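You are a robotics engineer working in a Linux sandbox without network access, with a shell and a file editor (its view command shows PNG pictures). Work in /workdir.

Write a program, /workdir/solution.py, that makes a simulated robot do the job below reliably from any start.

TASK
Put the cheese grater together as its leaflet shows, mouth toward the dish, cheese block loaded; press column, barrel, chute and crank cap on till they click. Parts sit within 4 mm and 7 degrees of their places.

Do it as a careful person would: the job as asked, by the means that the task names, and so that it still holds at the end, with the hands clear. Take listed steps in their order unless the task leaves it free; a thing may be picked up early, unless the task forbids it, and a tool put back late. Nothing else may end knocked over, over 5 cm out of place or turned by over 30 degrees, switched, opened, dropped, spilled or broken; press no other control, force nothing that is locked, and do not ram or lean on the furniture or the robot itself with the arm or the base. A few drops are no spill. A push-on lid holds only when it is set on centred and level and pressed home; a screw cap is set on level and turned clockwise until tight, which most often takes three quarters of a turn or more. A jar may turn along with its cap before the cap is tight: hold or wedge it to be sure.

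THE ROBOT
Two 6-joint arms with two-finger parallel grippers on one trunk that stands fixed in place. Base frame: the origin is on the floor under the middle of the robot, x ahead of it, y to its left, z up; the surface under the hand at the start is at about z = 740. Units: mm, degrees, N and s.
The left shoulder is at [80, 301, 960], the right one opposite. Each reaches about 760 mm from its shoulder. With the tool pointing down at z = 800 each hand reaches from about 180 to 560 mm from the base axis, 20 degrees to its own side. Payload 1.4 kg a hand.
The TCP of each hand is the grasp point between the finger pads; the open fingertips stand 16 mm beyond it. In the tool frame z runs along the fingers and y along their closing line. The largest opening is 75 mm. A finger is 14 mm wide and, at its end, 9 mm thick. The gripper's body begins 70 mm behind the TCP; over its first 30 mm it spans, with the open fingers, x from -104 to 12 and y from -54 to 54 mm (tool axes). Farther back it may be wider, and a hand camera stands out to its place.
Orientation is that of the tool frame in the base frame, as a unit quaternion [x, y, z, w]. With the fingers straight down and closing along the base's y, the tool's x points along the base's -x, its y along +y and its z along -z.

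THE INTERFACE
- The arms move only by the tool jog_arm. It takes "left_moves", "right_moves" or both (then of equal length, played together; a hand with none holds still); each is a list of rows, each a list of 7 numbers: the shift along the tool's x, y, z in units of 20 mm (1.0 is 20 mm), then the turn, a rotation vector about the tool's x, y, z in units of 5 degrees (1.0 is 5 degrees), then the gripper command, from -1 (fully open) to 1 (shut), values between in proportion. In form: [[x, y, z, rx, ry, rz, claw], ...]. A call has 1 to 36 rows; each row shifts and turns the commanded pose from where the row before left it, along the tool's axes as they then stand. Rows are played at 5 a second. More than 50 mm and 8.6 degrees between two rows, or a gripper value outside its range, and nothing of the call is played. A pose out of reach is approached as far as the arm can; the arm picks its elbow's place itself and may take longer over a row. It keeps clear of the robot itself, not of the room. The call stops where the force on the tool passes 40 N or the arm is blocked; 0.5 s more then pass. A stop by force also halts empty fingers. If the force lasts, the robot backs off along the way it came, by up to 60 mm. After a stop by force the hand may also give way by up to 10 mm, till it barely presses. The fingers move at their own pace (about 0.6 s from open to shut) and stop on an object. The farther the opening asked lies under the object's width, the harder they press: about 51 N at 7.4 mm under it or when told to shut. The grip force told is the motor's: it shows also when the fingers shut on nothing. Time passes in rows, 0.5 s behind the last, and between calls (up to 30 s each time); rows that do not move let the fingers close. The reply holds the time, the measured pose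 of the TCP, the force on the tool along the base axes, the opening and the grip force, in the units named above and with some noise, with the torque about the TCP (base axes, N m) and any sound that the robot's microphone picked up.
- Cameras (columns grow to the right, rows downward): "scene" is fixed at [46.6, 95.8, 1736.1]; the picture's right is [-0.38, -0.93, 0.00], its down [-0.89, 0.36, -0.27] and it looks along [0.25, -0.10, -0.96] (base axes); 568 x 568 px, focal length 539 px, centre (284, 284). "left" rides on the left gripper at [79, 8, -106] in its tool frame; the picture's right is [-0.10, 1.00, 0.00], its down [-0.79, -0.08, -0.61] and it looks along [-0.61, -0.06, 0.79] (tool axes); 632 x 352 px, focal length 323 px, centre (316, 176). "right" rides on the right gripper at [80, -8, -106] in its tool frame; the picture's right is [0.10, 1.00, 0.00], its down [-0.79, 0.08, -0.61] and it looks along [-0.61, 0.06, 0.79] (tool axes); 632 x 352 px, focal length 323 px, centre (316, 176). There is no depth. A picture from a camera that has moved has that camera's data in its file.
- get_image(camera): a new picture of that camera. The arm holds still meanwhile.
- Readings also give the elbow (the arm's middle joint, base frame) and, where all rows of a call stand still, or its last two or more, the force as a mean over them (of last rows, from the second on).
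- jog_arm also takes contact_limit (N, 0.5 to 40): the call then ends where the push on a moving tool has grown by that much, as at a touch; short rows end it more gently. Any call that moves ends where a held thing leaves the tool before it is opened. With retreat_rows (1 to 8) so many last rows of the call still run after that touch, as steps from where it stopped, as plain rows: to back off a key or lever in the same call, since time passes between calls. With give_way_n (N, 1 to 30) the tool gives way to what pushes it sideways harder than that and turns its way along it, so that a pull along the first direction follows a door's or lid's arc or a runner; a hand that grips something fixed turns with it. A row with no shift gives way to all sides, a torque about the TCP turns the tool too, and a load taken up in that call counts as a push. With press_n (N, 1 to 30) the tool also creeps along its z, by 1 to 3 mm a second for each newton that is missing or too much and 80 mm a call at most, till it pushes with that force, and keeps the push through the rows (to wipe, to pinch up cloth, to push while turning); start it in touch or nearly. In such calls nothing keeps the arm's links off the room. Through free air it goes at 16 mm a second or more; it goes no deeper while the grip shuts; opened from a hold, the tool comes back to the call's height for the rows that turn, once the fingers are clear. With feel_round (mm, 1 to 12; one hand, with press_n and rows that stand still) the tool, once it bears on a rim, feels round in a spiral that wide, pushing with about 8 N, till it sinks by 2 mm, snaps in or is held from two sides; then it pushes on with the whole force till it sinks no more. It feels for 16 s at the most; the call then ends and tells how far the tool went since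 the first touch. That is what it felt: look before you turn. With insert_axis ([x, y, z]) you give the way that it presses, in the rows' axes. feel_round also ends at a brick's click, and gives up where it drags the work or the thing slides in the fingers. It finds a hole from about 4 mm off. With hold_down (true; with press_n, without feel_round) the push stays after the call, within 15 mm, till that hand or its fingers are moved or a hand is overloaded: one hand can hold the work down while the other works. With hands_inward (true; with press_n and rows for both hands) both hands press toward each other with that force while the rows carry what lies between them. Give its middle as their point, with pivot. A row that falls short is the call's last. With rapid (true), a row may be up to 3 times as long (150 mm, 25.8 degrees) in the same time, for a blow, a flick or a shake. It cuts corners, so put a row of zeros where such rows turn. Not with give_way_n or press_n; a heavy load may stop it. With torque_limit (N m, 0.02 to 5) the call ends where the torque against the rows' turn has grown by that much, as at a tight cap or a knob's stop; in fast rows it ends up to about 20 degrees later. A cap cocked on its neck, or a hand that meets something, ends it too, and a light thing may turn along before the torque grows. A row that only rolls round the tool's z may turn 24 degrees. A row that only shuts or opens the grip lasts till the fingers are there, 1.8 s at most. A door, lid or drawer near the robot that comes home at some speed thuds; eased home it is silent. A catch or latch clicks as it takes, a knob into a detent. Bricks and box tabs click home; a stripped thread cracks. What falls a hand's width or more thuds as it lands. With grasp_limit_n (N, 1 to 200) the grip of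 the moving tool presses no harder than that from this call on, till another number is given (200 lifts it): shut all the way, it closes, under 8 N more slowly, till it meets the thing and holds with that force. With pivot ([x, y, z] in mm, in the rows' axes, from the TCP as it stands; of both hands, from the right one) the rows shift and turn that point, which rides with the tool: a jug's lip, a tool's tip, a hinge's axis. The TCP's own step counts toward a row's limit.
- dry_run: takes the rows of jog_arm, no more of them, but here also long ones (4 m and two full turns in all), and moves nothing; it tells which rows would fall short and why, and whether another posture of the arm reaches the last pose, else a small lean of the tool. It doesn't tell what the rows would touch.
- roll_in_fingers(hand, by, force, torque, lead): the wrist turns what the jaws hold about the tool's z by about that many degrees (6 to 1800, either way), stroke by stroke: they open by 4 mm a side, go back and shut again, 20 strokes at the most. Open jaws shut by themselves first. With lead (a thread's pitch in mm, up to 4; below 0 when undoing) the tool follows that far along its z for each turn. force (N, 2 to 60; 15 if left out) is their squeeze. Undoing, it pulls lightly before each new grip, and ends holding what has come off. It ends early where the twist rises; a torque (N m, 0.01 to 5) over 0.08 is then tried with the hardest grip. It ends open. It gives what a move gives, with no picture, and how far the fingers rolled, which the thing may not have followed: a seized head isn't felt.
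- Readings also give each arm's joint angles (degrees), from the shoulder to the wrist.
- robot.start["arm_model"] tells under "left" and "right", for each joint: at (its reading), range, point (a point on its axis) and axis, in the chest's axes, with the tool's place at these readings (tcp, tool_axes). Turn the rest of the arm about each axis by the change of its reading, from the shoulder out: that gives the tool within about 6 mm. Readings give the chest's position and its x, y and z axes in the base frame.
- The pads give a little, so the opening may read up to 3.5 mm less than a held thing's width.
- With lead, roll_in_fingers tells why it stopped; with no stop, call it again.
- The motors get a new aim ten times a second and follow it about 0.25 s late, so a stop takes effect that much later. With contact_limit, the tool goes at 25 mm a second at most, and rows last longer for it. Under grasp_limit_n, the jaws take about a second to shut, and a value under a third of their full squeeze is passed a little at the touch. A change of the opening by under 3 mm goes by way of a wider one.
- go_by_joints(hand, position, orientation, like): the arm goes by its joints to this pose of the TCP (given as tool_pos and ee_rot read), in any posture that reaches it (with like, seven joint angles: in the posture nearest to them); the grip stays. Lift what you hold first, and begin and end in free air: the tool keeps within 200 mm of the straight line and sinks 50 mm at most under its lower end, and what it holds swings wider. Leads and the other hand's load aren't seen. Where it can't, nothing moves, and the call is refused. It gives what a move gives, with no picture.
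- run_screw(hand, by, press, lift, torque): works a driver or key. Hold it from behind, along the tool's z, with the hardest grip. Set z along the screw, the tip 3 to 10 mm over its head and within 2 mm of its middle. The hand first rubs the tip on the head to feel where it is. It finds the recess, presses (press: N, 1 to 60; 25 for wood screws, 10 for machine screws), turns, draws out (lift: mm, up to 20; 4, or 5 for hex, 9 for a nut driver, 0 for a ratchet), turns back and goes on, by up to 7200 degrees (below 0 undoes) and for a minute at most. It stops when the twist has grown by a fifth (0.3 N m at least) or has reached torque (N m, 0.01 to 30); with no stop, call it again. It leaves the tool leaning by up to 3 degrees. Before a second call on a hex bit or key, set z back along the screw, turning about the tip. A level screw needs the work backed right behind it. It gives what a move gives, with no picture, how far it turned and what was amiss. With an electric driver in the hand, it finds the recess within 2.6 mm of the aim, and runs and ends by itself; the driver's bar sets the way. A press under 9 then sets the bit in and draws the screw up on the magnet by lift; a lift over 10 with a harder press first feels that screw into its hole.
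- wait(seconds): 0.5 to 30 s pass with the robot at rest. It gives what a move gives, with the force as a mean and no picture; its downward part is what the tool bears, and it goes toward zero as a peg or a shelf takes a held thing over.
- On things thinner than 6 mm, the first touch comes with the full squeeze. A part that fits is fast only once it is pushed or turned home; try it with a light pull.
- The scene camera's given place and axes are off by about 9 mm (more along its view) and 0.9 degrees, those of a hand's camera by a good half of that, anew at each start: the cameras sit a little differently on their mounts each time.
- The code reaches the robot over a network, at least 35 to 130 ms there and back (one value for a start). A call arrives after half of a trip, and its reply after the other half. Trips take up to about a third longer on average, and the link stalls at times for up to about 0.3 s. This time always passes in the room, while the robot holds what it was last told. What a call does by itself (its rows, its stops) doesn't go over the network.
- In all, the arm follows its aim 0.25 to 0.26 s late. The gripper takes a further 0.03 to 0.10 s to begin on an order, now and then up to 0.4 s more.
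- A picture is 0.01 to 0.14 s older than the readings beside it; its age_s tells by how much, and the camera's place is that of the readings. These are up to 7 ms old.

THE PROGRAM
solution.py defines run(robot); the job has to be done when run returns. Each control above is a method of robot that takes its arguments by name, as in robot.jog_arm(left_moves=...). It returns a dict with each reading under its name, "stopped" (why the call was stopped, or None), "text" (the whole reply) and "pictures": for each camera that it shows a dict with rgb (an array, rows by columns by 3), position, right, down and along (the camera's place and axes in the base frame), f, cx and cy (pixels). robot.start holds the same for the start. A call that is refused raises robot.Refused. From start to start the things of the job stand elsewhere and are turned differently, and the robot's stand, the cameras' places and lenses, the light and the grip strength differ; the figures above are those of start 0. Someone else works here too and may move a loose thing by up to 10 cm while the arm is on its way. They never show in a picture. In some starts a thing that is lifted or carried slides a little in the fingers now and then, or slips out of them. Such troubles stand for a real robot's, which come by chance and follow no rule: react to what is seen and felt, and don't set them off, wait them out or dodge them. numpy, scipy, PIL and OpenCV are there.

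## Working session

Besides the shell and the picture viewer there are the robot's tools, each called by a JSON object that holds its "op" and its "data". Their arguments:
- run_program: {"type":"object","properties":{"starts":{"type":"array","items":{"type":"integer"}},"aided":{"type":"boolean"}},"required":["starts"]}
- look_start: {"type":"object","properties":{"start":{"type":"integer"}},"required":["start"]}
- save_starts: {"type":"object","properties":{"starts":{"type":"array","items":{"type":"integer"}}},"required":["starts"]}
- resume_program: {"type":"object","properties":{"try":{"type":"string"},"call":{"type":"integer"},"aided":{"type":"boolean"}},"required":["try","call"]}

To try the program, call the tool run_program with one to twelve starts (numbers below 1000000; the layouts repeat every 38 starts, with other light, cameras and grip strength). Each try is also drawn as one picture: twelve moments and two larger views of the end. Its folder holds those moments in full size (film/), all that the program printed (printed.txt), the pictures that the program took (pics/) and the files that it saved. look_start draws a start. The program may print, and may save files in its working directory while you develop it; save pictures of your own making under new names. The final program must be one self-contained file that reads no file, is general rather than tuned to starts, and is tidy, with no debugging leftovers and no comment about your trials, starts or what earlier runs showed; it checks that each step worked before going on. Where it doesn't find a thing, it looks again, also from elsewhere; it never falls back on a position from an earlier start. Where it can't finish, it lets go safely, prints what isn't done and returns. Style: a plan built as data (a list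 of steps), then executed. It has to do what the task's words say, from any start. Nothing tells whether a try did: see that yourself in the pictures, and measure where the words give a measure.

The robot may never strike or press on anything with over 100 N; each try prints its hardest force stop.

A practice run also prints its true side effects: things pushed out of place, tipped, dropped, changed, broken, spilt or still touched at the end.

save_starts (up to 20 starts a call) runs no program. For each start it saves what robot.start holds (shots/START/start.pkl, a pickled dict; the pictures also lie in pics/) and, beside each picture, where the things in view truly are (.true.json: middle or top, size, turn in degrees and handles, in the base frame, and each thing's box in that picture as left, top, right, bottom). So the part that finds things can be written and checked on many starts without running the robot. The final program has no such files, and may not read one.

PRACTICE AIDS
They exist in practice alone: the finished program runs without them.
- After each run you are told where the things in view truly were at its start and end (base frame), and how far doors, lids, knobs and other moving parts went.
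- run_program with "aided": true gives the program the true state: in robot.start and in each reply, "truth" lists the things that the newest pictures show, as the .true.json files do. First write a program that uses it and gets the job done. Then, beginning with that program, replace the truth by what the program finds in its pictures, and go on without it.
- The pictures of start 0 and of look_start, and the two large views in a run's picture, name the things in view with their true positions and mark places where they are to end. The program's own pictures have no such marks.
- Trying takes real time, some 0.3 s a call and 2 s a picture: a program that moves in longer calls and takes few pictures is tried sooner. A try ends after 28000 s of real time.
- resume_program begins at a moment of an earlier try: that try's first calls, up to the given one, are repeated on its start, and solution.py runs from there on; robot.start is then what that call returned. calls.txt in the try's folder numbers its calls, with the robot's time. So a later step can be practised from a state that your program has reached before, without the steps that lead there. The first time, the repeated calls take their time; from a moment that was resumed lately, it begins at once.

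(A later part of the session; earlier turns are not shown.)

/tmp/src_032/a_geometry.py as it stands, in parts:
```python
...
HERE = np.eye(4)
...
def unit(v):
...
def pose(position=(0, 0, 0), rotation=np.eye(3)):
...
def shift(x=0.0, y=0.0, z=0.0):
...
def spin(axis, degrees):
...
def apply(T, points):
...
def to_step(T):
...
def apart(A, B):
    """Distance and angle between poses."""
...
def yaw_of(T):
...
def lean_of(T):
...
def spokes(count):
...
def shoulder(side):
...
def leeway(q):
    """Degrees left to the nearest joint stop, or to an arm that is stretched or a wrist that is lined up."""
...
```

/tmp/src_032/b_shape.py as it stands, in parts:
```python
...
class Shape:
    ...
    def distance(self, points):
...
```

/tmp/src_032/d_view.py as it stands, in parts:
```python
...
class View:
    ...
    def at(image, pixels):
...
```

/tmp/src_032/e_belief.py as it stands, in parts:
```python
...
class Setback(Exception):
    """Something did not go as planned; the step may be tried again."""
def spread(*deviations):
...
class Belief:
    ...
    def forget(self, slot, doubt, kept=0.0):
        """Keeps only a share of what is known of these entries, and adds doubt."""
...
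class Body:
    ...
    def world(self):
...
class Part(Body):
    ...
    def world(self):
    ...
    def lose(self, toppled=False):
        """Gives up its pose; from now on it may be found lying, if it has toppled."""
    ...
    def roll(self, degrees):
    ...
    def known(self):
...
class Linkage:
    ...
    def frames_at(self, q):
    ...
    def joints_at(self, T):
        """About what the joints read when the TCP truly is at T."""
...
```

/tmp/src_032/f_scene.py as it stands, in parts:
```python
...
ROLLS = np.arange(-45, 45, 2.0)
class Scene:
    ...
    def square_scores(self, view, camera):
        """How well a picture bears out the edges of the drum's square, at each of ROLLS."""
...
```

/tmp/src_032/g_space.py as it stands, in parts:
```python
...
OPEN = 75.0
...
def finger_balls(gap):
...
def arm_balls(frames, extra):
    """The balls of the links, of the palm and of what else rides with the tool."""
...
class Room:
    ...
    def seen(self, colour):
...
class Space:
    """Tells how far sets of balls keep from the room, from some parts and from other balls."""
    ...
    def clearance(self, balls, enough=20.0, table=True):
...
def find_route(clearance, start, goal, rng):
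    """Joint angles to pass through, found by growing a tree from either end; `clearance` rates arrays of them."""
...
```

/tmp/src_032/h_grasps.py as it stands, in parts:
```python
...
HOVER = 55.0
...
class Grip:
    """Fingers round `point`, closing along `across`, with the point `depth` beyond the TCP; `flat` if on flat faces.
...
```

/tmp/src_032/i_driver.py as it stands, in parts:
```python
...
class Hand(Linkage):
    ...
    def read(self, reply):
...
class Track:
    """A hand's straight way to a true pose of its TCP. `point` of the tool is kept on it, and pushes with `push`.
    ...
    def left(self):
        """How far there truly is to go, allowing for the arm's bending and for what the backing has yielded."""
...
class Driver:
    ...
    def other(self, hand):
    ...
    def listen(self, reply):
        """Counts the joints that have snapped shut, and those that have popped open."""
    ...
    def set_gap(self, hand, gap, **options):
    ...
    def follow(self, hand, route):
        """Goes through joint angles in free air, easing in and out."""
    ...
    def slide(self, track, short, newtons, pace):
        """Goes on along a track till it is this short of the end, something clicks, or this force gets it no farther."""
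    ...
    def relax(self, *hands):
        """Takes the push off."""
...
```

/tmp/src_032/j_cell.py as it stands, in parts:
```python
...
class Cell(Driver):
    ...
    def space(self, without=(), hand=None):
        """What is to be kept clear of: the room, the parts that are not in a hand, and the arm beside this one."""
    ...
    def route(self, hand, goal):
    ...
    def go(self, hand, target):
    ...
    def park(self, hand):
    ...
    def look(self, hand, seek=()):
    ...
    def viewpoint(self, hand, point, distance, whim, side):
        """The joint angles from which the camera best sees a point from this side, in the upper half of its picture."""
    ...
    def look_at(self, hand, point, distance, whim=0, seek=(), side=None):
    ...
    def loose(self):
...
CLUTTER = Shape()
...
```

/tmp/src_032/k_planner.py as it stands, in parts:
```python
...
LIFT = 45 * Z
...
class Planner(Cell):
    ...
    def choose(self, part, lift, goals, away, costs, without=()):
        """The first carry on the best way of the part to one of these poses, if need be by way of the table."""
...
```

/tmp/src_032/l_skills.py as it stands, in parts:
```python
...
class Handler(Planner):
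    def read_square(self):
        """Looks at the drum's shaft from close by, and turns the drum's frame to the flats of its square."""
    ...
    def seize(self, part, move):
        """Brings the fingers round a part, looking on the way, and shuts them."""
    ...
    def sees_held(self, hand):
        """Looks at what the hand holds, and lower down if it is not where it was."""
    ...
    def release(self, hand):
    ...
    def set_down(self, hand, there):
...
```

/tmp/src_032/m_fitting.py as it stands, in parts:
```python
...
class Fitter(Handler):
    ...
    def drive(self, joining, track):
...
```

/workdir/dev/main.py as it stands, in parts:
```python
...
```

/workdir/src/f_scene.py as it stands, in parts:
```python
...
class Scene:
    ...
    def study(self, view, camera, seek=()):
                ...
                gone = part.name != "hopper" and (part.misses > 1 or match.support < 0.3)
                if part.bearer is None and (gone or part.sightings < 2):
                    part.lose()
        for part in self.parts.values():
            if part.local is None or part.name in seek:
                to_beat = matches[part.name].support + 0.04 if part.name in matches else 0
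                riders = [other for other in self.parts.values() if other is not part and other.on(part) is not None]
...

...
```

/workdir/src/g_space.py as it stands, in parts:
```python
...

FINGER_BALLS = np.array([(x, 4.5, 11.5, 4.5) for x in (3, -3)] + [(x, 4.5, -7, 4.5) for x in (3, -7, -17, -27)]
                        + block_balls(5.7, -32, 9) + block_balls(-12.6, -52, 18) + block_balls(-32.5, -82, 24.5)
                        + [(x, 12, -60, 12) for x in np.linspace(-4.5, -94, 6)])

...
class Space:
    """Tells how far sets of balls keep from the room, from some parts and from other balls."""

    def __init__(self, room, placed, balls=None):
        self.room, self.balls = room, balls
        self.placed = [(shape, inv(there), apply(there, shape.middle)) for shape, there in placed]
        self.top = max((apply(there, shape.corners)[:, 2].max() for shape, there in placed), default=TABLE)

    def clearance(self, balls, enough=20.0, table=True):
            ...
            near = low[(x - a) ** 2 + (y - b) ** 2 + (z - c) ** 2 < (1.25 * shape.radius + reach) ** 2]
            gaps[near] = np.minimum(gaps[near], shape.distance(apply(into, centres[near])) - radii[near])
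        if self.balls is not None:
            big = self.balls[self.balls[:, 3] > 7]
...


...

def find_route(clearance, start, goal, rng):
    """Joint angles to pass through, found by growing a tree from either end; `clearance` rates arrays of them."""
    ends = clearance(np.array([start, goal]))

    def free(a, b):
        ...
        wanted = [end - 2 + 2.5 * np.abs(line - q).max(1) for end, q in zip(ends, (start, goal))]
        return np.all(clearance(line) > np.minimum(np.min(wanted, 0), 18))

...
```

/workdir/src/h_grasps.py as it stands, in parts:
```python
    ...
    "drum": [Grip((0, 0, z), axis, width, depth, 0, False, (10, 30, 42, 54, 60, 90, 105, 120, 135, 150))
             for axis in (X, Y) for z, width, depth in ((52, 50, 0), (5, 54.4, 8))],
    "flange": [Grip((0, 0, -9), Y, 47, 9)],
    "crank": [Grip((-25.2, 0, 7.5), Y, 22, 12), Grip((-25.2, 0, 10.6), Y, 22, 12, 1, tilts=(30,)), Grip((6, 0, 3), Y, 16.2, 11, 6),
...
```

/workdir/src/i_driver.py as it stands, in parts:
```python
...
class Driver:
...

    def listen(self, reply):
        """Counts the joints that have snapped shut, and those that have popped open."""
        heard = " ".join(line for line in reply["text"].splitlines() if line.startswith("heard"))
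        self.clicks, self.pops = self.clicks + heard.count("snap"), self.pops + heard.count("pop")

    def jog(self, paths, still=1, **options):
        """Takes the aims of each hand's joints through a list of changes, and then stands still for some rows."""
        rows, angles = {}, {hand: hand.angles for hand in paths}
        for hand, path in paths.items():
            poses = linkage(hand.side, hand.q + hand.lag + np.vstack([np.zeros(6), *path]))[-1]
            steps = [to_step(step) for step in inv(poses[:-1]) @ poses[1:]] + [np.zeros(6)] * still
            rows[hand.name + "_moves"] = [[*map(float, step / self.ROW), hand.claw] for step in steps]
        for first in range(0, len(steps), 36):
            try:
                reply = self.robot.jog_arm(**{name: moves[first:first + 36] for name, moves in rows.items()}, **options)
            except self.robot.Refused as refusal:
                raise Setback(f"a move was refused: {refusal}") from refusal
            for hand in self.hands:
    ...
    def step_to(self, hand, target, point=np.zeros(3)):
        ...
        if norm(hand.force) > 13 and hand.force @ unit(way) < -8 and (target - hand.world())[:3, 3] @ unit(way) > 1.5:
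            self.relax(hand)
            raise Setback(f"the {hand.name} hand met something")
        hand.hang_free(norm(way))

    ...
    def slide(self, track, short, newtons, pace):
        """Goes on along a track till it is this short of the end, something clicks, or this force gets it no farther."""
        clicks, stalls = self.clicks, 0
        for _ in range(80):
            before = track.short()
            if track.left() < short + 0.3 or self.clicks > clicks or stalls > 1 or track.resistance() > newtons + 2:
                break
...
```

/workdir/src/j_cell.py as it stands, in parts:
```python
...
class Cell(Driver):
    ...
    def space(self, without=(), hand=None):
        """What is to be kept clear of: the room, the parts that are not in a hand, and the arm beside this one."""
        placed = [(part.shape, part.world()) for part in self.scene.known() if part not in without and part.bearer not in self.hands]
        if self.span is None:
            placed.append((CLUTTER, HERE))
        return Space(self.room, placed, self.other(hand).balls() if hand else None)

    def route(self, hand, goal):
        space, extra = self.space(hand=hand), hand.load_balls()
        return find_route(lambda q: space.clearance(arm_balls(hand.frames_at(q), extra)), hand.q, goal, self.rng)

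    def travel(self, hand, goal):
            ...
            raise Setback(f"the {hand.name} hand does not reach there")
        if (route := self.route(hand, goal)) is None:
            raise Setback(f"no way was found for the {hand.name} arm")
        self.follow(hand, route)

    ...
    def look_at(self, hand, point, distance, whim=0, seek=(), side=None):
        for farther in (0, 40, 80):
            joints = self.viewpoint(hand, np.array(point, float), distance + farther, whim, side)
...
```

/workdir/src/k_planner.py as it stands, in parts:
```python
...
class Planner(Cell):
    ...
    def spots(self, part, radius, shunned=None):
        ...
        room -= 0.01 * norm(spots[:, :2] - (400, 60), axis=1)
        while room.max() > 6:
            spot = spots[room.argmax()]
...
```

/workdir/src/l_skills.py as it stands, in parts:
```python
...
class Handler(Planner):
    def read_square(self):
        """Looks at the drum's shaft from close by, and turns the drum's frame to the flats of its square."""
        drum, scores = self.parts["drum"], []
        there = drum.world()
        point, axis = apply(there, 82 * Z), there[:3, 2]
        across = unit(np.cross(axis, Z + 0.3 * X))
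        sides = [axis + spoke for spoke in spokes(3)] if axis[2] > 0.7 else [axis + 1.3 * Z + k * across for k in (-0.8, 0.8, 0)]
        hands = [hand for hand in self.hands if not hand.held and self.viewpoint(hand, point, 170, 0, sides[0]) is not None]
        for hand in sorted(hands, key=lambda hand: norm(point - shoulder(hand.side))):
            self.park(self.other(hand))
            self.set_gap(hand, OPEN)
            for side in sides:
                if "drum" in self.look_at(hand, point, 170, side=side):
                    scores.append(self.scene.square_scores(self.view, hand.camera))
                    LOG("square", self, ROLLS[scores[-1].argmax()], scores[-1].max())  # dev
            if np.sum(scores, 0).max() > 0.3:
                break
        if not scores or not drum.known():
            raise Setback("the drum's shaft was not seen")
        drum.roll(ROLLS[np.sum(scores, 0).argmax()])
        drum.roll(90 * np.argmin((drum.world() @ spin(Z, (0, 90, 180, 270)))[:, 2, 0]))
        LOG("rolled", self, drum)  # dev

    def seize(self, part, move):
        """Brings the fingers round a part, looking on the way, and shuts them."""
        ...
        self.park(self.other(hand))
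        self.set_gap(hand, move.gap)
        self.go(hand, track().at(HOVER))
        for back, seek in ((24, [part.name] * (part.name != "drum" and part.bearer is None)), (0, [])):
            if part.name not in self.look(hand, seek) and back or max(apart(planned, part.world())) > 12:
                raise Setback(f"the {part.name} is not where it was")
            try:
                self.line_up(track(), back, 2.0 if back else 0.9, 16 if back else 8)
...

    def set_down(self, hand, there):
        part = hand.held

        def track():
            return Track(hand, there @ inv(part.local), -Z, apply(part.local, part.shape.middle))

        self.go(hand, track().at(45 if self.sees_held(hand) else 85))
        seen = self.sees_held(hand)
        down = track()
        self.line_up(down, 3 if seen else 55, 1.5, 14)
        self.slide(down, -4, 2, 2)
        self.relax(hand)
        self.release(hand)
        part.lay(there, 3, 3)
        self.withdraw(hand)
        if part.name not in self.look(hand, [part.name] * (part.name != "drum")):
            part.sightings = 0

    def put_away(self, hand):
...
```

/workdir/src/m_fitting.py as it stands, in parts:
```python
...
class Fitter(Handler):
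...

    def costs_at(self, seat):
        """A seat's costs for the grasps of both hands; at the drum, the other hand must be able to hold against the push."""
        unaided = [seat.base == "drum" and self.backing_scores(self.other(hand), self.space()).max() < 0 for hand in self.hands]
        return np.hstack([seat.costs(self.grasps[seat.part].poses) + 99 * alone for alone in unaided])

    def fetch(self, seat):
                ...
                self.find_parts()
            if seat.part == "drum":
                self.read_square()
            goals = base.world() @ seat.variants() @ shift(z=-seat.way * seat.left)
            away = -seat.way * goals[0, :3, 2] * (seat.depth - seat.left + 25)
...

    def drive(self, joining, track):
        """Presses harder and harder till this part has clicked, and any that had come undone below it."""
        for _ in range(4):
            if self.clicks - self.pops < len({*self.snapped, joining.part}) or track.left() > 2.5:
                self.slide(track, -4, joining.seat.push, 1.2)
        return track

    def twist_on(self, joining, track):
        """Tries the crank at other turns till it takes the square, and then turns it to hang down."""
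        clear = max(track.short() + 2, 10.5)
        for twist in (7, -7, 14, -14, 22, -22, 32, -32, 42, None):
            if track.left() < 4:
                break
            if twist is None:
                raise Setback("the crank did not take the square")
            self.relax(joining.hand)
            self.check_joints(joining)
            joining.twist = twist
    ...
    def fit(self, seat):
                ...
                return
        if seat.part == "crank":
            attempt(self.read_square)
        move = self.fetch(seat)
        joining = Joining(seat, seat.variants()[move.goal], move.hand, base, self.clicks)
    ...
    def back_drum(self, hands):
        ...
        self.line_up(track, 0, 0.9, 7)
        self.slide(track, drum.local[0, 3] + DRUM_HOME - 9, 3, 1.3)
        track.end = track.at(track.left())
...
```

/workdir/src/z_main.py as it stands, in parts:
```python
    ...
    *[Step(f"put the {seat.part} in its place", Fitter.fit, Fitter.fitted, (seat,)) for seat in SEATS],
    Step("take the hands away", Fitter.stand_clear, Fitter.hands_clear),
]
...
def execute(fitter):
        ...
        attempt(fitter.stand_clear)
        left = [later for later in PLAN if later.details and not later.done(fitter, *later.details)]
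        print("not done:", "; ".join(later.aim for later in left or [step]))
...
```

```bash
cd /workdir; export OMP_NUM_THREADS=1 OPENBLAS_NUM_THREADS=1; cat > /tmp/lean.py <<'E'
exec(open('/workdir/dev/pic.py').read())
import base64,zlib,io,re
np.set_printoptions(precision=1,suppress=True,linewidth=200)
def load(f): return solution._Un(io.BytesIO(zlib.decompress(open(f,'rb').read()))).load()[0]
for d in sys.argv[1:]:
    steps={int(m[1]):m[2] for m in re.finditer(r'\[(\d+) \d+s\] STEP (?:put the )?(\w+)',open(d+'/log.txt').read())}
    out=[]
    for f in sorted(glob.glob(d+'/ck_*.bin')):
        n=int(f[-8:-4]); c=load(f); P=c.parts
        if P['barrel'].bearer is not P['foot']: continue
        a=to_step(P['barrel'].local); b=to_step(P['column'].local@inv(spin(Z,90*round(yaw_of(P['column'].local)/90))))
        out.append(f"{steps.get(n,'?')}: b({a[3]:.1f},{a[4]:.1f}) z{P['barrel'].local[2,3]-71.6:.1f} c({b[3]:.1f},{b[4]:.1f})")
    print(d[-3:],' | '.join(out[:1]+out[1:][-6:]))
E
python /tmp/lean.py runs/033_start{160,161,172,175,176,180,181,188}
```

```text
160 drum: b(0.3,0.1) z1.4 c(0.1,-0.4) | cap: b(0.4,2.4) z1.7 c(-0.0,-0.9) | chute: b(-0.0,3.0) z1.9 c(-0.2,-0.7) | cheese: b(0.2,2.9) z1.9 c(-0.3,-0.4) | pusher: b(0.6,2.4) z1.9 c(-0.8,-0.2) | take: b(0.4,2.1) z1.9 c(-0.5,-0.1) | end: b(0.4,2.1) z1.9 c(-0.5,-0.1)
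161 drum: b(0.4,1.1) z2.7 c(-0.3,-0.1) | cap: b(0.1,1.4) z1.1 c(-0.2,0.0) | chute: b(0.5,1.0) z1.0 c(0.1,0.2) | cheese: b(0.1,1.6) z1.4 c(0.1,0.2) | pusher: b(0.1,1.1) z1.0 c(0.1,0.2) | take: b(0.3,0.7) z1.0 c(0.2,0.2) | end: b(0.3,0.7) z1.0 c(0.2,0.2)
172 drum: b(0.2,0.4) z1.7 c(0.3,-0.4) | barrel: b(-1.7,1.2) z1.4 c(-1.0,-1.2) | chute: b(-0.1,2.1) z1.0 c(-0.9,-1.3) | cheese: b(-0.5,2.0) z1.6 c(-1.5,-0.9) | pusher: b(-0.6,1.4) z1.7 c(-1.5,-0.9) | take: b(-0.6,1.2) z1.9 c(-1.5,-0.9) | end: b(-0.6,1.2) z1.9 c(-1.5,-0.9)
175 drum: b(0.6,0.4) z1.4 c(0.2,-0.7) | barrel: b(0.0,4.4) z2.6 c(0.6,-0.7) | chute: b(0.3,-0.2) z1.3 c(0.6,-0.7) | cheese: b(0.1,-0.0) z0.6 c(0.4,-0.5) | pusher: b(0.3,-0.2) z0.7 c(0.4,-0.5) | take: b(0.0,-0.5) z1.0 c(0.4,-0.5) | end: b(0.0,-0.5) z1.0 c(0.4,-0.5)
176 drum: b(0.5,0.4) z2.4 c(0.4,-0.1) | cap: b(0.1,2.5) z2.7 c(0.3,-0.4) | chute: b(-0.1,4.0) z2.5 c(-0.2,-0.1) | cheese: b(0.0,4.2) z2.7 c(0.1,-0.1) | pusher: b(0.2,4.6) z2.8 c(0.9,-0.1) | take: b(0.4,4.2) z2.5 c(1.0,-0.7) | end: b(0.4,4.2) z2.5 c(1.0,-0.7)
180 drum: b(0.2,0.3) z1.7 c(0.1,0.0) | cap: b(-0.4,0.6) z1.7 c(0.0,-0.8) | chute: b(0.6,0.4) z2.0 c(0.2,-0.5) | cheese: b(0.7,0.1) z1.6 c(-0.0,-0.3) | pusher: b(1.0,0.1) z0.9 c(0.5,0.0) | take: b(0.7,-0.1) z1.0 c(0.5,0.1) | end: b(0.7,-0.1) z1.0 c(0.5,0.1)
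181 drum: b(0.2,-0.2) z1.1 c(0.2,0.3) | cap: b(-0.3,1.1) z1.5 c(-0.1,-0.7) | chute: b(-0.2,1.2) z1.7 c(0.6,-0.2) | cheese: b(-0.5,0.7) z1.3 c(0.6,-0.2) | pusher: b(-0.5,0.3) z1.5 c(0.6,-0.2) | take: b(-0.1,0.5) z1.7 c(0.8,-0.1) | end: b(-0.1,0.5) z1.7 c(0.8,-0.1)
188 drum: b(0.1,0.5) z1.5 c(0.2,0.6) | cap: b(-1.9,0.5) z1.6 c(-0.2,-0.1) | chute: b(-1.0,0.2) z2.1 c(0.1,0.0) | cheese: b(-0.5,-0.6) z1.2 c(-0.0,0.2) | pusher: b(-0.2,-0.8) z1.7 c(-0.3,0.2) | take: b(-0.4,-1.1) z1.4 c(-1.1,0.2) | end: b(-0.4,-1.1) z1.4 c(-1.1,0.2)
```

```bash
cd /workdir; cp -r src /tmp/src_033; cat dev/ed.py; sed -n 1,30p src/a_geometry.py; grep -n "def leeway" -A8 src/a_geometry.py; cat /tmp/d2.py; cat dev/fake.py | cut -c1-200
```

```text
def sub(f,a,b,n=1):
    f='/workdir/'+(f if '/' in f else 'src/'+f+'.py'); s=open(f).read(); assert s.count(a)==n,(f,a,s.count(a))
    open(f,'w').write(s.replace(a,b))
def between(f,a,b,new):
    f='/workdir/'+(f if '/' in f else 'src/'+f+'.py'); s=open(f).read(); assert s.count(a)==1,(f,a,s.count(a)); i=s.index(a); j=s.index(b,i+1) if b else len(s)
    open(f,'w').write(s[:i]+new+s[j:])
# ---------------------------------------------------------------- poses
# A pose is a 4 x 4 matrix; a step is a shift (mm) and a rotation vector (degrees).

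X, Y, Z = np.eye(3)
HERE = np.eye(4)
DOWN = np.diag([-1.0, 1.0, -1.0, 1.0])
TABLE = 740.0


def unit(v):
    v = np.asarray(v, float)
    return v / np.maximum(norm(v, axis=-1, keepdims=True), 1e-12)


def pose(position=(0, 0, 0), rotation=np.eye(3)):
    T = np.zeros(np.broadcast_shapes(np.shape(position)[:-1], np.shape(rotation)[:-2]) + (4, 4))
    T[..., :3, :3], T[..., :3, 3], T[..., 3, 3] = rotation, position, 1
    return T


def turning(vectors):
    matrices = Rotation.from_rotvec(np.radians(vectors).reshape(-1, 3)).as_matrix()
    return matrices.reshape(np.shape(vectors)[:-1] + (3, 3))


def shift(x=0.0, y=0.0, z=0.0):
    return pose(np.stack(np.broadcast_arrays(x, y, z), -1))


def spin(axis, degrees):
129:def leeway(q):
130-    """Degrees left to the nearest joint stop, or to an arm that is stretched or a wrist that is lined up."""
131-    room = np.minimum(q - LOWEST - [0, 0, 24, 0, 8, 0], HIGHEST - q - [0, 0, 0, 0, 8, 0])
132-    return np.nan_to_num(room.min(-1), nan=-99)
import sys; sys.path.insert(0,'/workdir/dev')
from pic import *
solution.LOG=lambda *a:None
c=ck('033_start169',int(sys.argv[1]))
d=c.parts['drum']; g=c.grasps['drum']; print(d.world().round(2), c.room.leaflet, c.room.wall)
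sp=c.space([d])
for h in c.hands:
    tools=d.world()@g.poses; ok=g.heights(tools[None])[0]>TABLE
    J=h.joints_at(np.stack([tools,pose(LIFT)@tools,tools@shift(z=-HOVER)])); ease=leeway(J)
    for i in np.flatnonzero(ok&(ease.min(0)>-5)):
        T=tools[i]; tips=sp.clearance(carried(T,g.fingers[i])[None],6); body=sp.clearance(arm_balls(h.frames_at(J[:,i]),np.zeros((0,4))))
        print(h.name,i,g.widths[i],(T[:3,2]).round(2)*10,(T[:3,0]).round(2)*10,ease[:,i],tips,body)
# smoke test: kinematic fake robot, truth-seeded belief
import sys,os,pickle,json,time; sys.path.insert(0,'/workdir'); D='/tmp/fk'+os.environ.get('FK',''); os.makedirs(D,exist_ok=True); os.chdir(D)
from solution import *
import solution
solution.CHECKPOINT=lambda c,t:solution.P('STEP',t)
def true_pose(t): return standing(t['centre'][0],t['centre'][1],t['yaw'])
def layout(s):
    d=[t for c in ('scene','left','right') for t in json.load(open(f'/workdir/shots/{s}/pics/000_{c}.true.json'))['things']]
    T={solution._NAMES.get(t['name'],t['name']):true_pose(t) for t in d}; T['hopper']=T['mill hopper']@shift(-35); room=Room()
    room.wall=T['hopper'][1,3]+708; room.leaflet=T['hopper'][0,3]+35+230; room.mill=T['hopper'][1,3]-80
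    return {n:T[n] for n in LOOKS},room
class Fake:
    Refused=RuntimeError
    def __init__(s,k):
        s.start=pickle.load(open(f'/workdir/shots/{k}/start.pkl','rb')); s.r={k:v for k,v in s.start.items()}; s.r['text']=''; s.r['stopped']=None; s.width={}; s.cmd={}; s.want=0
    def jog_arm(s,**kw):
        for h in SIDES:
            if h+'_moves' in kw:
                T=pose(s.r[h+'_tool_pos'],Rotation.from_quat(s.r[h+'_ee_rot']).as_matrix()); assert 0<len(kw[h+'_moves'])<=36
                q=joints_for(SIDES[h],T); C=s.cmd.get(h,T); H=np.array([.1,.2,.12,.7,.5,.6])
                for row in kw[h+'_moves']:
                    st=np.array(row[:6])*Driver.ROW; assert norm(st[:3])<=50 and norm(st[3:])<=8.6,st
                    C=C@from_step(st); c=joints_for(SIDES[h],C); q=np.clip(q,c-H,c+H)
                s.cmd[h]=C; T=linkage(SIDES[h],q)[-1]; s.r[h+'_joint angles']=list(np.insert(q,2,0).round(1))
                if row[6]<1: s.width[h]=0
                s.r[h+'_tool_pos']=list(T[:3,3].round(1)); s.r[h+'_ee_rot']=list(Rotation.from_matrix(T[:3,:3]).as_quat().round(3)); s.r[h+'_finger_gap']=max((1-row[6])*37.5,s.want*(row[6]==1))
        return s.r
    def get_image(s,camera): return s.r
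def seeded(k):
    f=Fitter(Counting(Fake(k))); T,f.room=layout(k)
    for n,p in f.parts.items(): p.lay(T[n],1,1); p.sightings=5
    pl=[T[n][:2,3] for n in T if n!='hopper']; f.span=np.min(pl,0),np.max(pl,0)
    def look(hand,seek=()):
        for p in f.parts.values(): p.sightings+=1
        return {n:None for n in f.parts}
    f.look=look; slide=f.slide; leave=f.leave
    def l2(j,short):
        leave(j,0)
    f.leave=l2
    def d2(j,t): f.clicks+=1; return t
    f.drive=f.pinch=d2
    seize=f.seize
    def p2(part,move): f.robot.r.want=move.width; seize(part,move)
    f.seize=p2; f.view=None; f.scene.square_scores=lambda *a:1.0*(np.abs(ROLLS-1)<.5)
    return f
if __name__=='__main__':
    for k in map(int,sys.argv[1:]):
        f=seeded(k); t=time.time(); solution._S['calls']=0; solution.P('=====',k); execute(f); print(k,'calls',solution._S['calls'],'secs',round(time.time()-t),flush=True)
```

```bash
cd /workdir; cat > /tmp/e1.py <<'E'
exec(open('/workdir/dev/ed.py').read())
# pops end a slide
sub('i_driver','''        """Goes on along a track till it is this short of the end, something clicks, or this force gets it no farther."""
        clicks, stalls = self.clicks, 0''','''        """Goes on along a track till it is this short of the end, a joint is heard, or this force gets it no farther."""
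        heard, stalls = self.clicks + self.pops, 0''')
sub('i_driver','or self.clicks > clicks or stalls','or self.clicks + self.pops > heard or stalls')
sub('m_fitting','''    def costs_at(self, seat):
        """A seat's costs for the grasps of both hands; at the drum, the other hand must be able to hold against the push."""
        unaided = [seat.base == "drum" and self.backing_scores(self.other(hand), self.space()).max() < 0 for hand in self.hands]
        return np.hstack([seat.costs(self.grasps[seat.part].poses) + 99 * alone for alone in unaided])
''','''    def listen(self, reply):
        pops = self.pops
        super().listen(reply)
        for part in self.snapped * (self.pops > pops):
            if isinstance(part.bearer, Part):
                self.belief.forget(part.slot, spread(1, 1, 1.5, 2.5, 2.5, 1), 1.0)

    def costs_at(self, seat):
        """A seat's costs for the grasps of both hands. An arm should not cross the grater to get at its mouth,
        and for a push on the drum the other hand must be able to hold against it."""
        def handicap(hand):
            if seat.part == "drum":
                return 9 * (apply(inv(self.parts["barrel"].world()), shoulder(hand.side))[0] > 0)
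            return 99 * (seat.base == "drum" and self.backing_scores(self.other(hand), self.space()).max() < 0)

        return np.hstack([seat.costs(self.grasps[seat.part].poses) + handicap(hand) for hand in self.hands])
''')
sub('m_fitting','''            if seat.part == "drum":
                self.read_square()
''','''            if seat.part == "drum":
                self.read_square()
''')
sub('m_fitting','''        if seat.part == "crank":
            attempt(self.read_square)
''','''        if seat.part == "crank":
            self.read_square()
''')
between('m_fitting','    def drive(','    def twist_on(','''    def drive(self, joining, track):
        """Presses harder and harder till this part has clicked, and any that had come undone below it; then presses it firmly upright."""
        for _ in range(5):
            if self.clicks - self.pops < len({*self.snapped, joining.part}) or track.left() > 2.5:
                self.slide(track, -4, joining.seat.push, 1.2)
        barrel = joining.base
        if barrel.name == "barrel" and (lean := lean_of(barrel.local)) > 1.2:
            barrel.local = pose(barrel.local[:3, 3]) @ spin(Z, yaw_of(barrel.local))
            self.belief.forget(barrel.slot, spread(0.5, 0.5, 1, lean / 2, lean / 2, 0.5), 1.0)
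            track = joining.track()
        self.slide(track, -4, 18, 1.2)
        return track

    def stands_straight(self, seat):
        return lean_of(self.parts[seat.base].local) < 2

''')
sub('m_fitting','DRUM_HOME - 9, 3, 1.3)','DRUM_HOME - 3.5, 3, 1.3)')
sub('z_main','''    Step("take the hands away"''','''    Step("press the grater upright", Fitter.press_again, Fitter.stands_straight, (SEATS[6],), tries=2, helps=True),
    Step("take the hands away"''')
sub('z_main','if later.details and not later.done','if later.details and not later.helps and not later.done')
# a seated part that is missed may have shifted
sub('f_scene','''                if part.bearer is None and (gone or part.sightings < 2):
                    part.lose()
''','''                if part.bearer is None and (gone or part.sightings < 2):
                    part.lose()
                elif isinstance(part.bearer, Part) and part.misses < 5:
                    self.belief.forget(part.slot, spread(1, 1, 1, 1.5, 1.5, 1), 1.0)
''')
# the square
between('l_skills','    def read_square(','    def seize(','''    def read_square(self):
        """Looks at the drum's shaft from close by, and turns the drum's frame to the flats of its square if they are seen."""
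        drum, scores = self.parts["drum"], np.zeros(len(ROLLS))
        there = drum.world()
        point, axis = apply(there, 82 * Z), there[:3, 2]
        across = unit(np.cross(axis, Z + 0.3 * X))
        sides = [axis + spoke for spoke in spokes(3)] if axis[2] > 0.7 else [axis + 1.3 * Z + k * across for k in (-0.8, 0.8, 0)]
        for hand in sorted(self.hands, key=lambda hand: norm(point - shoulder(hand.side))):
            if scores.max() < 0.3 and any(self.viewpoint(hand, point, distance, 0, sides[0]) is not None for distance in (170, 250)):
                self.park(self.other(hand))
                self.set_gap(hand, OPEN)
                for side in sides:
                    if "drum" in self.look_at(hand, point, 170, side=side):
                        scores += self.scene.square_scores(self.view, hand.camera)
                        LOG("square", self, ROLLS[scores.argmax()], scores.max())  # dev
        if scores.any() and drum.known():
            drum.roll(ROLLS[scores.argmax()])
        turns = drum.world() @ spin(Z, (0, 90, 180, 270))
        drum.roll(90 * turns[:, 2, 0].argmin())
        LOG("rolled", self, drum)  # dev

''')
sub('l_skills','''            if part.name not in self.look(hand, seek) and back or max(apart(planned, part.world())) > 12:
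                raise Setback(f"the {part.name} is not where it was")
''','''            unseen = part.name not in self.look(hand, seek) and back > 0
            if unseen and (part.misses or not self.restlessness) or max(apart(planned, part.world())) > 12:
                part.sightings = 1
                raise Setback(f"the {part.name} is not seen where it was")
''')
sub('l_skills','''            self.set_gap(hand, move.gap)
            raise Setback(f"the {part.name} was not caught")''','''            self.set_gap(hand, move.gap)
            part.sightings = 1
            raise Setback(f"the {part.name} was not caught")''')
between('l_skills','    def set_down(','        self.relax(hand)\n        self.release(hand)\n        part.lay','''    def set_down(self, hand, there):
        """Lowers the held part to a pose on the table. If it is not seen, or has turned too far in the fingers for that,
        the hand comes down as planned and feels for the table."""
        part = hand.held

        def way_down():
            end = there @ inv(part.local) if self.sees_held(hand) else np.full((4, 4), np.nan)
            joints = hand.joints_at(np.array([end, end @ shift(z=-HOVER)]))
            exact = leeway(joints).min() > 0 and self.space([part]).clearance(arm_balls(hand.frames_at(joints[0]), finger_balls(hand.gap))) > -5
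            end = end if exact else there @ hand.move.grasp
            return Track(hand, end, -Z, apply(inv(end) @ there, part.shape.middle)), 3 if exact else 55

        down, short = way_down()
        self.go(hand, down.at(short + 40))
        down, short = way_down()
        attempt(self.line_up, down, short, 1.5, 14)
        attempt(self.slide, down, -4, 2, 2)
''')
sub('l_skills','''            end = there @ inv(part.local) if self.sees_held(hand) else np.full((4, 4), np.nan)
            joints = hand.joints_at(np.array([end, end @ shift(z=-HOVER)]))
            exact = leeway(joints).min() > 0 and self.space([part]).clearance(arm_balls(hand.frames_at(joints[0]), finger_balls(hand.gap))) > -5
            end = end if exact else there @ hand.move.grasp
''','''            seen, end = self.sees_held(hand), there @ inv(part.local)
            joints = hand.joints_at(np.array([end, end @ shift(z=-HOVER)]))
            balls = arm_balls(hand.frames_at(joints[0]), finger_balls(hand.gap))
            exact = seen and leeway(joints).min() > 0 and self.space([part]).clearance(balls) > -6
            end = end if exact else there @ hand.move.grasp
''')
sub('j_cell','for farther in (0, 40, 80):','for farther in (0, 40, 80, 140):')
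# berth round loose parts
sub('j_cell','''        placed = [(part.shape, part.world()) for part in self.scene.known() if part not in without and part.bearer not in self.hands]
        if self.span is None:
            placed.append((CLUTTER, HERE))
        return Space(self.room, placed, self.other(hand).balls() if hand else None)''','''        placed = [(part.shape, part.world()) for part in self.scene.known() if part not in without and part.bearer not in self.hands]
        if self.span is None:
            placed.append((CLUTTER, HERE))
        return Space(self.room, placed, self.other(hand).balls() if hand else None, [part.shape for part in self.loose()])''')
sub('g_space','''    """Tells how far sets of balls keep from the room, from some parts and from other balls."""

    def __init__(self, room, placed, balls=None):
        self.room, self.balls = room, balls
''','''    """Tells how far sets of balls keep from the room, from some parts and from other balls; `shaky` shapes get a wider berth."""

    def __init__(self, room, placed, balls=None, shaky=()):
        self.room, self.balls, self.shaky = room, balls, shaky
''')
sub('g_space','''            gaps[near] = np.minimum(gaps[near], shape.distance(apply(into, centres[near])) - radii[near])
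''','''            gap = shape.distance(apply(into, centres[near])) - radii[near]
            gaps[near] = np.minimum(gaps[near], gap - np.clip(0.75 * gap, 0, 3.5 * (shape in self.shaky)))
''')
sub('k_planner','while room.max() > 6:','while room.max() > 3:')
sub('g_space','''FINGER_BALLS = np.array([(x, 4.5, 11.5, 4.5) for x in (3, -3)] + [(x, 4.5, -7, 4.5) for x in (3, -7, -17, -27)]
''','''FINGER_BALLS = np.array([(x, 4.5, 11.5, 4.5) for x in (3, -3)] + [(x, 4.5, -7, 4.5) for x in (3, -7, -17, -27)]
                        + [(3, 4.5, z, 4.5) for z in range(-15, -60, -9)]
''')
sub('h_grasps','''             for axis in (X, Y) for z, width, depth in ((52, 50, 0), (5, 54.4, 8))],''','''             for axis in (X, Y) for z, width, depth in ((52, 50, 0), (5, 54.4, 8))]
            + [Grip((0, 0, 52), out, 50, 0, 3, False, (10, 30, 50)) for out in spokes(16)[[1, 2, 3, 5, 6, 7]]],''')
E
python /tmp/e1.py && python build.py dev && export OMP_NUM_THREADS=1 OPENBLAS_NUM_THREADS=1 && python /tmp/d2.py 299 | head -30
```

```text
2569 lines
[[ -0.1   1.   -0.  587.4]
 [ -1.   -0.1  -0.  154.6]
 [ -0.    0.    1.  740. ]
 [  0.    0.    0.    1. ]] 653.7602622938898 437.3854656176294
left 29 50.0 [ 8.6 -0.5 -5. ] [-5.   0.3 -8.7] [54.1 61.8 52.6] [6.] [-10.    0.7 -27.5]
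left 30 50.0 [ 8.1 -0.5 -5.9] [-5.9  0.4 -8.1] [65.9 66.6 61. ] [6.] [  4.6  -7.6 -27.5]
left 31 50.0 [ 6.7 -0.4 -7.4] [-7.4  0.5 -6.7] [61.7 59.  68.6] [6.] [  4.1  -9.7 -37.3]
left 32 50.0 [ 5.  -0.3 -8.7] [-8.6  0.6 -5. ] [42.  37.7 49.5] [6.] [  1.    1.9 -15.4]
left 153 50.0 [ 7.3  2.5 -6.4] [-6.1 -2.1 -7.7] [48.4 48.4 46.1] [6.] [-14.1   3.1  -1. ]
left 154 50.0 [ 4.7  1.6 -8.7] [-8.2 -2.8 -5. ] [35.1 30.1 40.8] [6.] [7.4 7.9 1.1]
left 156 50.0 [ 1.3  1.2 -9.8] [7.4 6.5 1.7] [2.5 2.5 3.5] [6.] [20. 20. 20.]
left 157 50.0 [ 3.8  3.3 -8.7] [6.5 5.7 5. ] [5.2 5.1 8.5] [5.7] [15.3 20.  20. ]
left 158 50.0 [ 5.8  5.1 -6.4] [4.8 4.2 7.7] [ 3.6  3.5 10.4] [-7.5] [-16.7  17.3   7.2]
left 165 50.0 [ 5.8  5.1 -6.4] [-4.8 -4.2 -7.7] [34.3 34.4 32.7] [6.] [-10.6  20.   20. ]
left 166 50.0 [ 3.8  3.3 -8.7] [-6.5 -5.7 -5. ] [18.8 10.8 20. ] [6.] [20. 20. 20.]
left 183 50.0 [ 2.5 -7.2 -6.4] [-2.1  6.1 -7.7] [37.5 37.5 35.7] [6.] [20. 20. 20.]
left 184 50.0 [ 1.6 -4.7 -8.7] [-2.8  8.2 -5. ] [21.1 13.7 22.9] [6.] [20. 20. 20.]
left 186 50.0 [ 0.6 -1.6 -9.8] [ 3.2 -9.3  1.7] [-1.4 -1.4 -0.5] [6.] [20. 20. 20.]
left 187 50.0 [ 1.6 -4.7 -8.7] [ 2.8 -8.2  5. ] [0.8 0.8 4.1] [6.] [20. 20. 20.]
left 188 50.0 [ 2.5 -7.2 -6.4] [ 2.1 -6.1  7.7] [-1.5 -1.5  5.2] [6.] [18.5 20.  20. ]
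left 195 50.0 [ 5.1 -5.7 -6.4] [-4.2  4.8 -7.7] [52.3 52.3 50. ] [6.] [20. 20. 20.]
left 196 50.0 [ 3.3 -3.7 -8.7] [-5.7  6.5 -5. ] [36.1 31.2 42. ] [6.] [20. 20. 20.]
left 207 50.0 [ 6.9 -3.4 -6.4] [-5.8  2.8 -7.7] [71.7 70.3 65.4] [6.] [19.6 20.   7.4]
left 208 50.0 [ 4.5 -2.2 -8.7] [-7.8  3.8 -5. ] [42.3 38.  49.9] [6.] [20.  20.  13.8]
```

```bash
cd /workdir; export OMP_NUM_THREADS=1 OPENBLAS_NUM_THREADS=1; cat > /tmp/d3.py <<'E'
import sys,time; sys.path.insert(0,'/workdir/dev')
from pic import *
solution.LOG=lambda *a:None
c=ck('033_start169',299); seat=SEATS[3]
part,base=c.parts['drum'],c.parts['barrel']
goals = base.world() @ seat.variants() @ shift(z=-seat.way * seat.left)
away = -seat.way * goals[0, :3, 2] * (seat.depth - seat.left + 25)
t=time.time(); m=c.choose(part,LIFT,goals,away,c.costs_at(seat)); print(m.score,m.hand.name,m.index,len(m.tools),time.time()-t, len(c.grasps['drum'].poses))
E
python /tmp/d3.py; cat dev/allfake.sh; (FK=a python dev/fake.py 1 8 16 17 > /tmp/fa.txt 2>&1 &  FK=b python dev/fake.py 23 29 36 19 > /tmp/fb.txt 2>&1; wait); cat /tmp/fa.txt /tmp/fb.txt
```

```text
16.351085805341107 left 184 8 4.409734010696411 216
#!/bin/bash
cd /workdir; export OMP_NUM_THREADS=1 OPENBLAS_NUM_THREADS=1
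(FK=a timeout 2000 python dev/fake.py $(seq 0 2 37) > /tmp/a.txt 2>&1 & FK=b timeout 2000 python dev/fake.py $(seq 1 2 37) > /tmp/b.txt 2>&1; wait)
cat /tmp/a.txt /tmp/b.txt | grep -v "is put" | uniq | cut -c1-130 | sed 's/ calls /:/; s/ secs /,/' | tr '\n' ' '; echo
cat /tmp/fk[ab]/log.txt | grep '=====\|CHOOSE\|STAND\|STEP move' | awk '/=====/{k=$4; n=0} /STAND|STEP move/{print k,$0} /CHOOSE/{ if (($NF=="-inf" || $NF+0<'${1:-17}') && n++<1) print k, $0}' | cut -c1-150
the grater is put together
1 calls 458 secs 59
the grater is put together
8 calls 475 secs 83
setback: no way was found for the left arm
the grater is put together
16 calls 635 secs 120
the grater is put together
17 calls 597 secs 55
the grater is put together
23 calls 536 secs 171
the grater is put together
29 calls 451 secs 85
the grater is put together
36 calls 473 secs 52
setback: no way was found for the left arm
setback: no way was found for the left arm
the grater is put together
19 calls 608 secs 152
```

```bash
cd /workdir; grep -h -B6 "SETBACK" /tmp/fka/log.txt /tmp/fkb/log.txt | grep -v "step\|slide" | cut -c1-200 | head -30; grep -h "=====\|CHOOSE" /tmp/fkb/log.txt | sed 's/tilt 0//; s/\.0\([], ]\)/\1/g' | cut -c1-120 | awk '/=====/{p=($4==19)} p'
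```

```text
[318 0s]  jog l 3 sum [0. 0. 0. 0. 0. 0.] at [400.2 -89.7 773.4] F [-0.7  0.3 -0.2] gap 54.4 {'grasp_limit_n': 200} 
[319 0s]  jog l 3 sum [-15.1   2.9 -18.4  -0.5   0.4   0.5] at [400.9 -90.5 795.5] F [-0.7  0.3 -0.2] gap 54.4  
[320 0s]  jog l 3 sum [-14.5   0.8 -17.6   0.    0.3   0.1] at [399.9 -90.1 818.4] F [-0.7  0.3 -0.2] gap 54.4  
[320 0s] SETBACK travel < go < hover < fit < attempt :: solution.Setback: no way was found for the left arm
--
[124 0s]  jog r 3 sum [-14.5  -1.5 -18.9   0.1  -0.1  -0. ] at [546.9  84.8 837.5] F [ 1.  -0.1  0.2] gap 59.0  
[125 0s]  jog r 14 sum [-38.3 140.6 -60.7 -32.4  -1.8 -38. ] at [424.1 132.6 907.7] F [ 1.  -0.1  0.2] gap 59.0  
[126 0s]  jog l 3 sum [0. 0. 0. 0. 0. 0.] at [ 253.   300.9 1078.1] F [ 0.  -1.5  0.1] gap 75.0  
[127 0s]  jog l 16 sum [  21.4 -121.1  233.5   11.7  -38.    17.5] at [339.8 178.6 867.4] F [ 0.  -1.5  0.1] gap 75.0  
[127 0s] SETBACK travel < park < hover < fit < attempt :: solution.Setback: no way was found for the left arm
--
[149 0s]  jog r 3 sum [-16.6  -0.2 -20.4   0.   -0.4   0. ] at [546.6  84.6 814.3] F [ 1.  -0.1  0.2] gap 59.0  
[150 0s]  jog r 3 sum [-14.6  -2.3 -18.9   0.1  -0.1   0. ] at [547.   85.  838.1] F [ 1.  -0.1  0.2] gap 59.0  
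[151 0s]  jog r 12 sum [-28.6 128.2 -62.8 -29.1  -0.8 -40.8] at [423.  132.3 902.9] F [ 1.  -0.1  0.2] gap 59.0  
[152 0s]  jog l 18 sum [  27.6 -156.7  194.    10.9  -40.8   10.6] at [338.6 178.1 866. ] F [ 0.  -1.5  0.1] gap 75.0  
[152 0s] SETBACK travel < park < hover < fit < attempt :: solution.Setback: no way was found for the left arm
[0 0s] ===== 19
[26 0s] CHOOSE dish [629.  60. 740.] yaw -114   take 37 end 37 direct 37 stops 1 score 37
[56 0s] CHOOSE column [424. 327. 740.] yaw -109   take 37 end 37 direct 36 stops 1 score 36
[90 0s] CHOOSE barrel [544. 326. 740.] yaw -125   take 37 end 36 direct -inf stops 19 score 28
[112 0s] CHOOSE barrel [549.5  87.  740. ] yaw -140   take 36 end 36 direct 33 stops 1 score 33
[140 0s] CHOOSE barrel [549.5  87.  740. ] yaw -140   take 36 end 36 direct 33 stops 1 score 33
[165 0s] CHOOSE barrel [549.5  87.  740. ] yaw -140   take 36 end 36 direct 33 stops 1 score 33
[201 0s] CHOOSE drum [652. 178. 740.] yaw -74   take 34 end 36 direct -inf stops 540 score 20
[201 0s] CHOOSE drum [652. 178. 740.] yaw -74   take 34 end 36 direct -inf stops 540 score 20
[228 0s] CHOOSE drum [559.6 135.8 767.6] yaw -104 tilt 92  take 37 end 36 direct -inf stops 386 score 24
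[255 0s] CHOOSE drum [559.6 230.2 767.6] yaw 56 tilt 92  take 35 end 36 direct 34 stops 1 score 34
[314 0s] CHOOSE crank [ 593. -100.  740.] yaw 164   take 29 end 33 direct -inf stops 397 score 5
[314 0s] CHOOSE crank [ 593. -100.  740.] yaw 164   take 31 end 36 direct -inf stops 73 score 22
[314 0s] CHOOSE crank [ 593. -100.  740.] yaw 164   take 29 end 33 direct -inf stops 397 score 5
[314 0s] CHOOSE crank [ 593. -100.  740.] yaw 164   take 31 end 33 direct -inf stops 199 score 15
[314 0s] CHOOSE chute [444. -29. 740.] yaw 72   take 37 end 37 direct 37 stops 1 score 37
[336 0s] CHOOSE crank [ 593. -100.  740.] yaw 164   take 31 end 33 direct -inf stops 163 score 17
[336 0s] CHOOSE crank [ 593. -100.  740.] yaw 164   take 31 end 36 direct -inf stops 55 score 22
[362 0s] CHOOSE crank [531.8 -69.  740. ] yaw -80   take 33 end 33 direct -inf stops 91 score 21
[362 0s] CHOOSE crank [531.8 -69.  740. ] yaw -80   take 33 end 36 direct 22 stops 55 score 23
[386 0s] CHOOSE crank [399.8  27.  740. ] yaw -20   take 32 end 33 direct 26 stops 1 score 27
[439 0s] CHOOSE cap [505.  10. 740.] yaw -110   take 34 end 32 direct 24 stops 1 score 25
[481 0s] CHOOSE chute [537.1 135.  740. ] yaw 0   take 37 end 36 direct 35 stops 1 score 36
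[510 0s] CHOOSE cheese [ 387. -165.  740.] yaw -144   take 32 end 35 direct 13 stops 19 score 27
[533 0s] CHOOSE cheese [387.  39. 740.] yaw -140   take 37 end 35 direct 33 stops 1 score 33
[565 0s] CHOOSE pusher [ 388. -105.  740.] yaw 155   take 37 end 37 direct 36 stops 1 score 36
```

```bash
cd /workdir; export OMP_NUM_THREADS=1 OPENBLAS_NUM_THREADS=1; cat > /tmp/e2.py <<'E'
exec(open('/workdir/dev/ed.py').read())
sub('g_space','''def find_route(clearance, start, goal, rng):
    """Joint angles to pass through, found by growing a tree from either end; `clearance` rates arrays of them."""''','''def find_route(clearance, start, goal, rng, margin):
    """Joint angles to pass through, found by growing a tree from either end; `clearance` rates arrays of them.

    The way keeps `margin` mm from everything, except near its ends."""''')
sub('g_space','np.minimum(np.min(wanted, 0), 18))','np.minimum(np.min(wanted, 0), margin))')
sub('j_cell','''    def route(self, hand, goal):''','''    def route(self, hand, goal, margin=18):''')
sub('j_cell','hand.q, goal, self.rng)','hand.q, goal, self.rng, margin)')
sub('j_cell','''        if (route := self.route(hand, goal)) is None:
            raise Setback(f"no way was found for the {hand.name} arm")
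        self.follow(hand, route)''','''        for margin in (18, 11, 5):
            if route := self.route(hand, goal, margin):
                return self.follow(hand, route)
        raise Setback(f"no way was found for the {hand.name} arm")''')
E
python /tmp/e2.py; python build.py dev;  (FK=a python dev/fake.py 16 > /tmp/fa.txt 2>&1 &  FK=b python dev/fake.py 19 > /tmp/fb.txt 2>&1; wait); cat /tmp/fa.txt /tmp/fb.txt; grep -h "CHOOSE drum\|STAND" /tmp/fka/log.txt | cut -c1-130
```

```text
2572 lines
the grater is put together
16 calls 599 secs 108
the grater is put together
19 calls 554 secs 90
[0 0s] STAND [491. 142. 740.] yaw 180 tilt 0 -> [500. 160. 740.] yaw -90 tilt 0 ['barrel'] 
[23 0s] STAND [491. 142. 740.] yaw 180 tilt 0 -> [500. 160. 740.] yaw -90 tilt 0 [] 
[53 0s] CHOOSE drum [557. 290. 740.] yaw 94 tilt 0  take 35 end 37 direct 35 stops 1 score 35
[228 0s] CHOOSE drum [616.2 187.  740. ] yaw 41 tilt 0  take 37 end 36 direct -inf stops 771 score 20
[228 0s] CHOOSE drum [616.2 187.  740. ] yaw 41 tilt 0  take 37 end 36 direct -inf stops 463 score 24
[255 0s] CHOOSE drum [460.2 372.5 767.6] yaw 36 tilt 92  take 35 end 35 direct -inf stops 386 score 23
[281 0s] CHOOSE drum [ 472.2 -130.5  767.6] yaw -84 tilt 92  take 37 end 36 direct 11 stops 78 score 27
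[308 0s] CHOOSE drum [400.3 -89.  767.6] yaw 156 tilt 92  take 37 end 36 direct 32 stops 1 score 33
```

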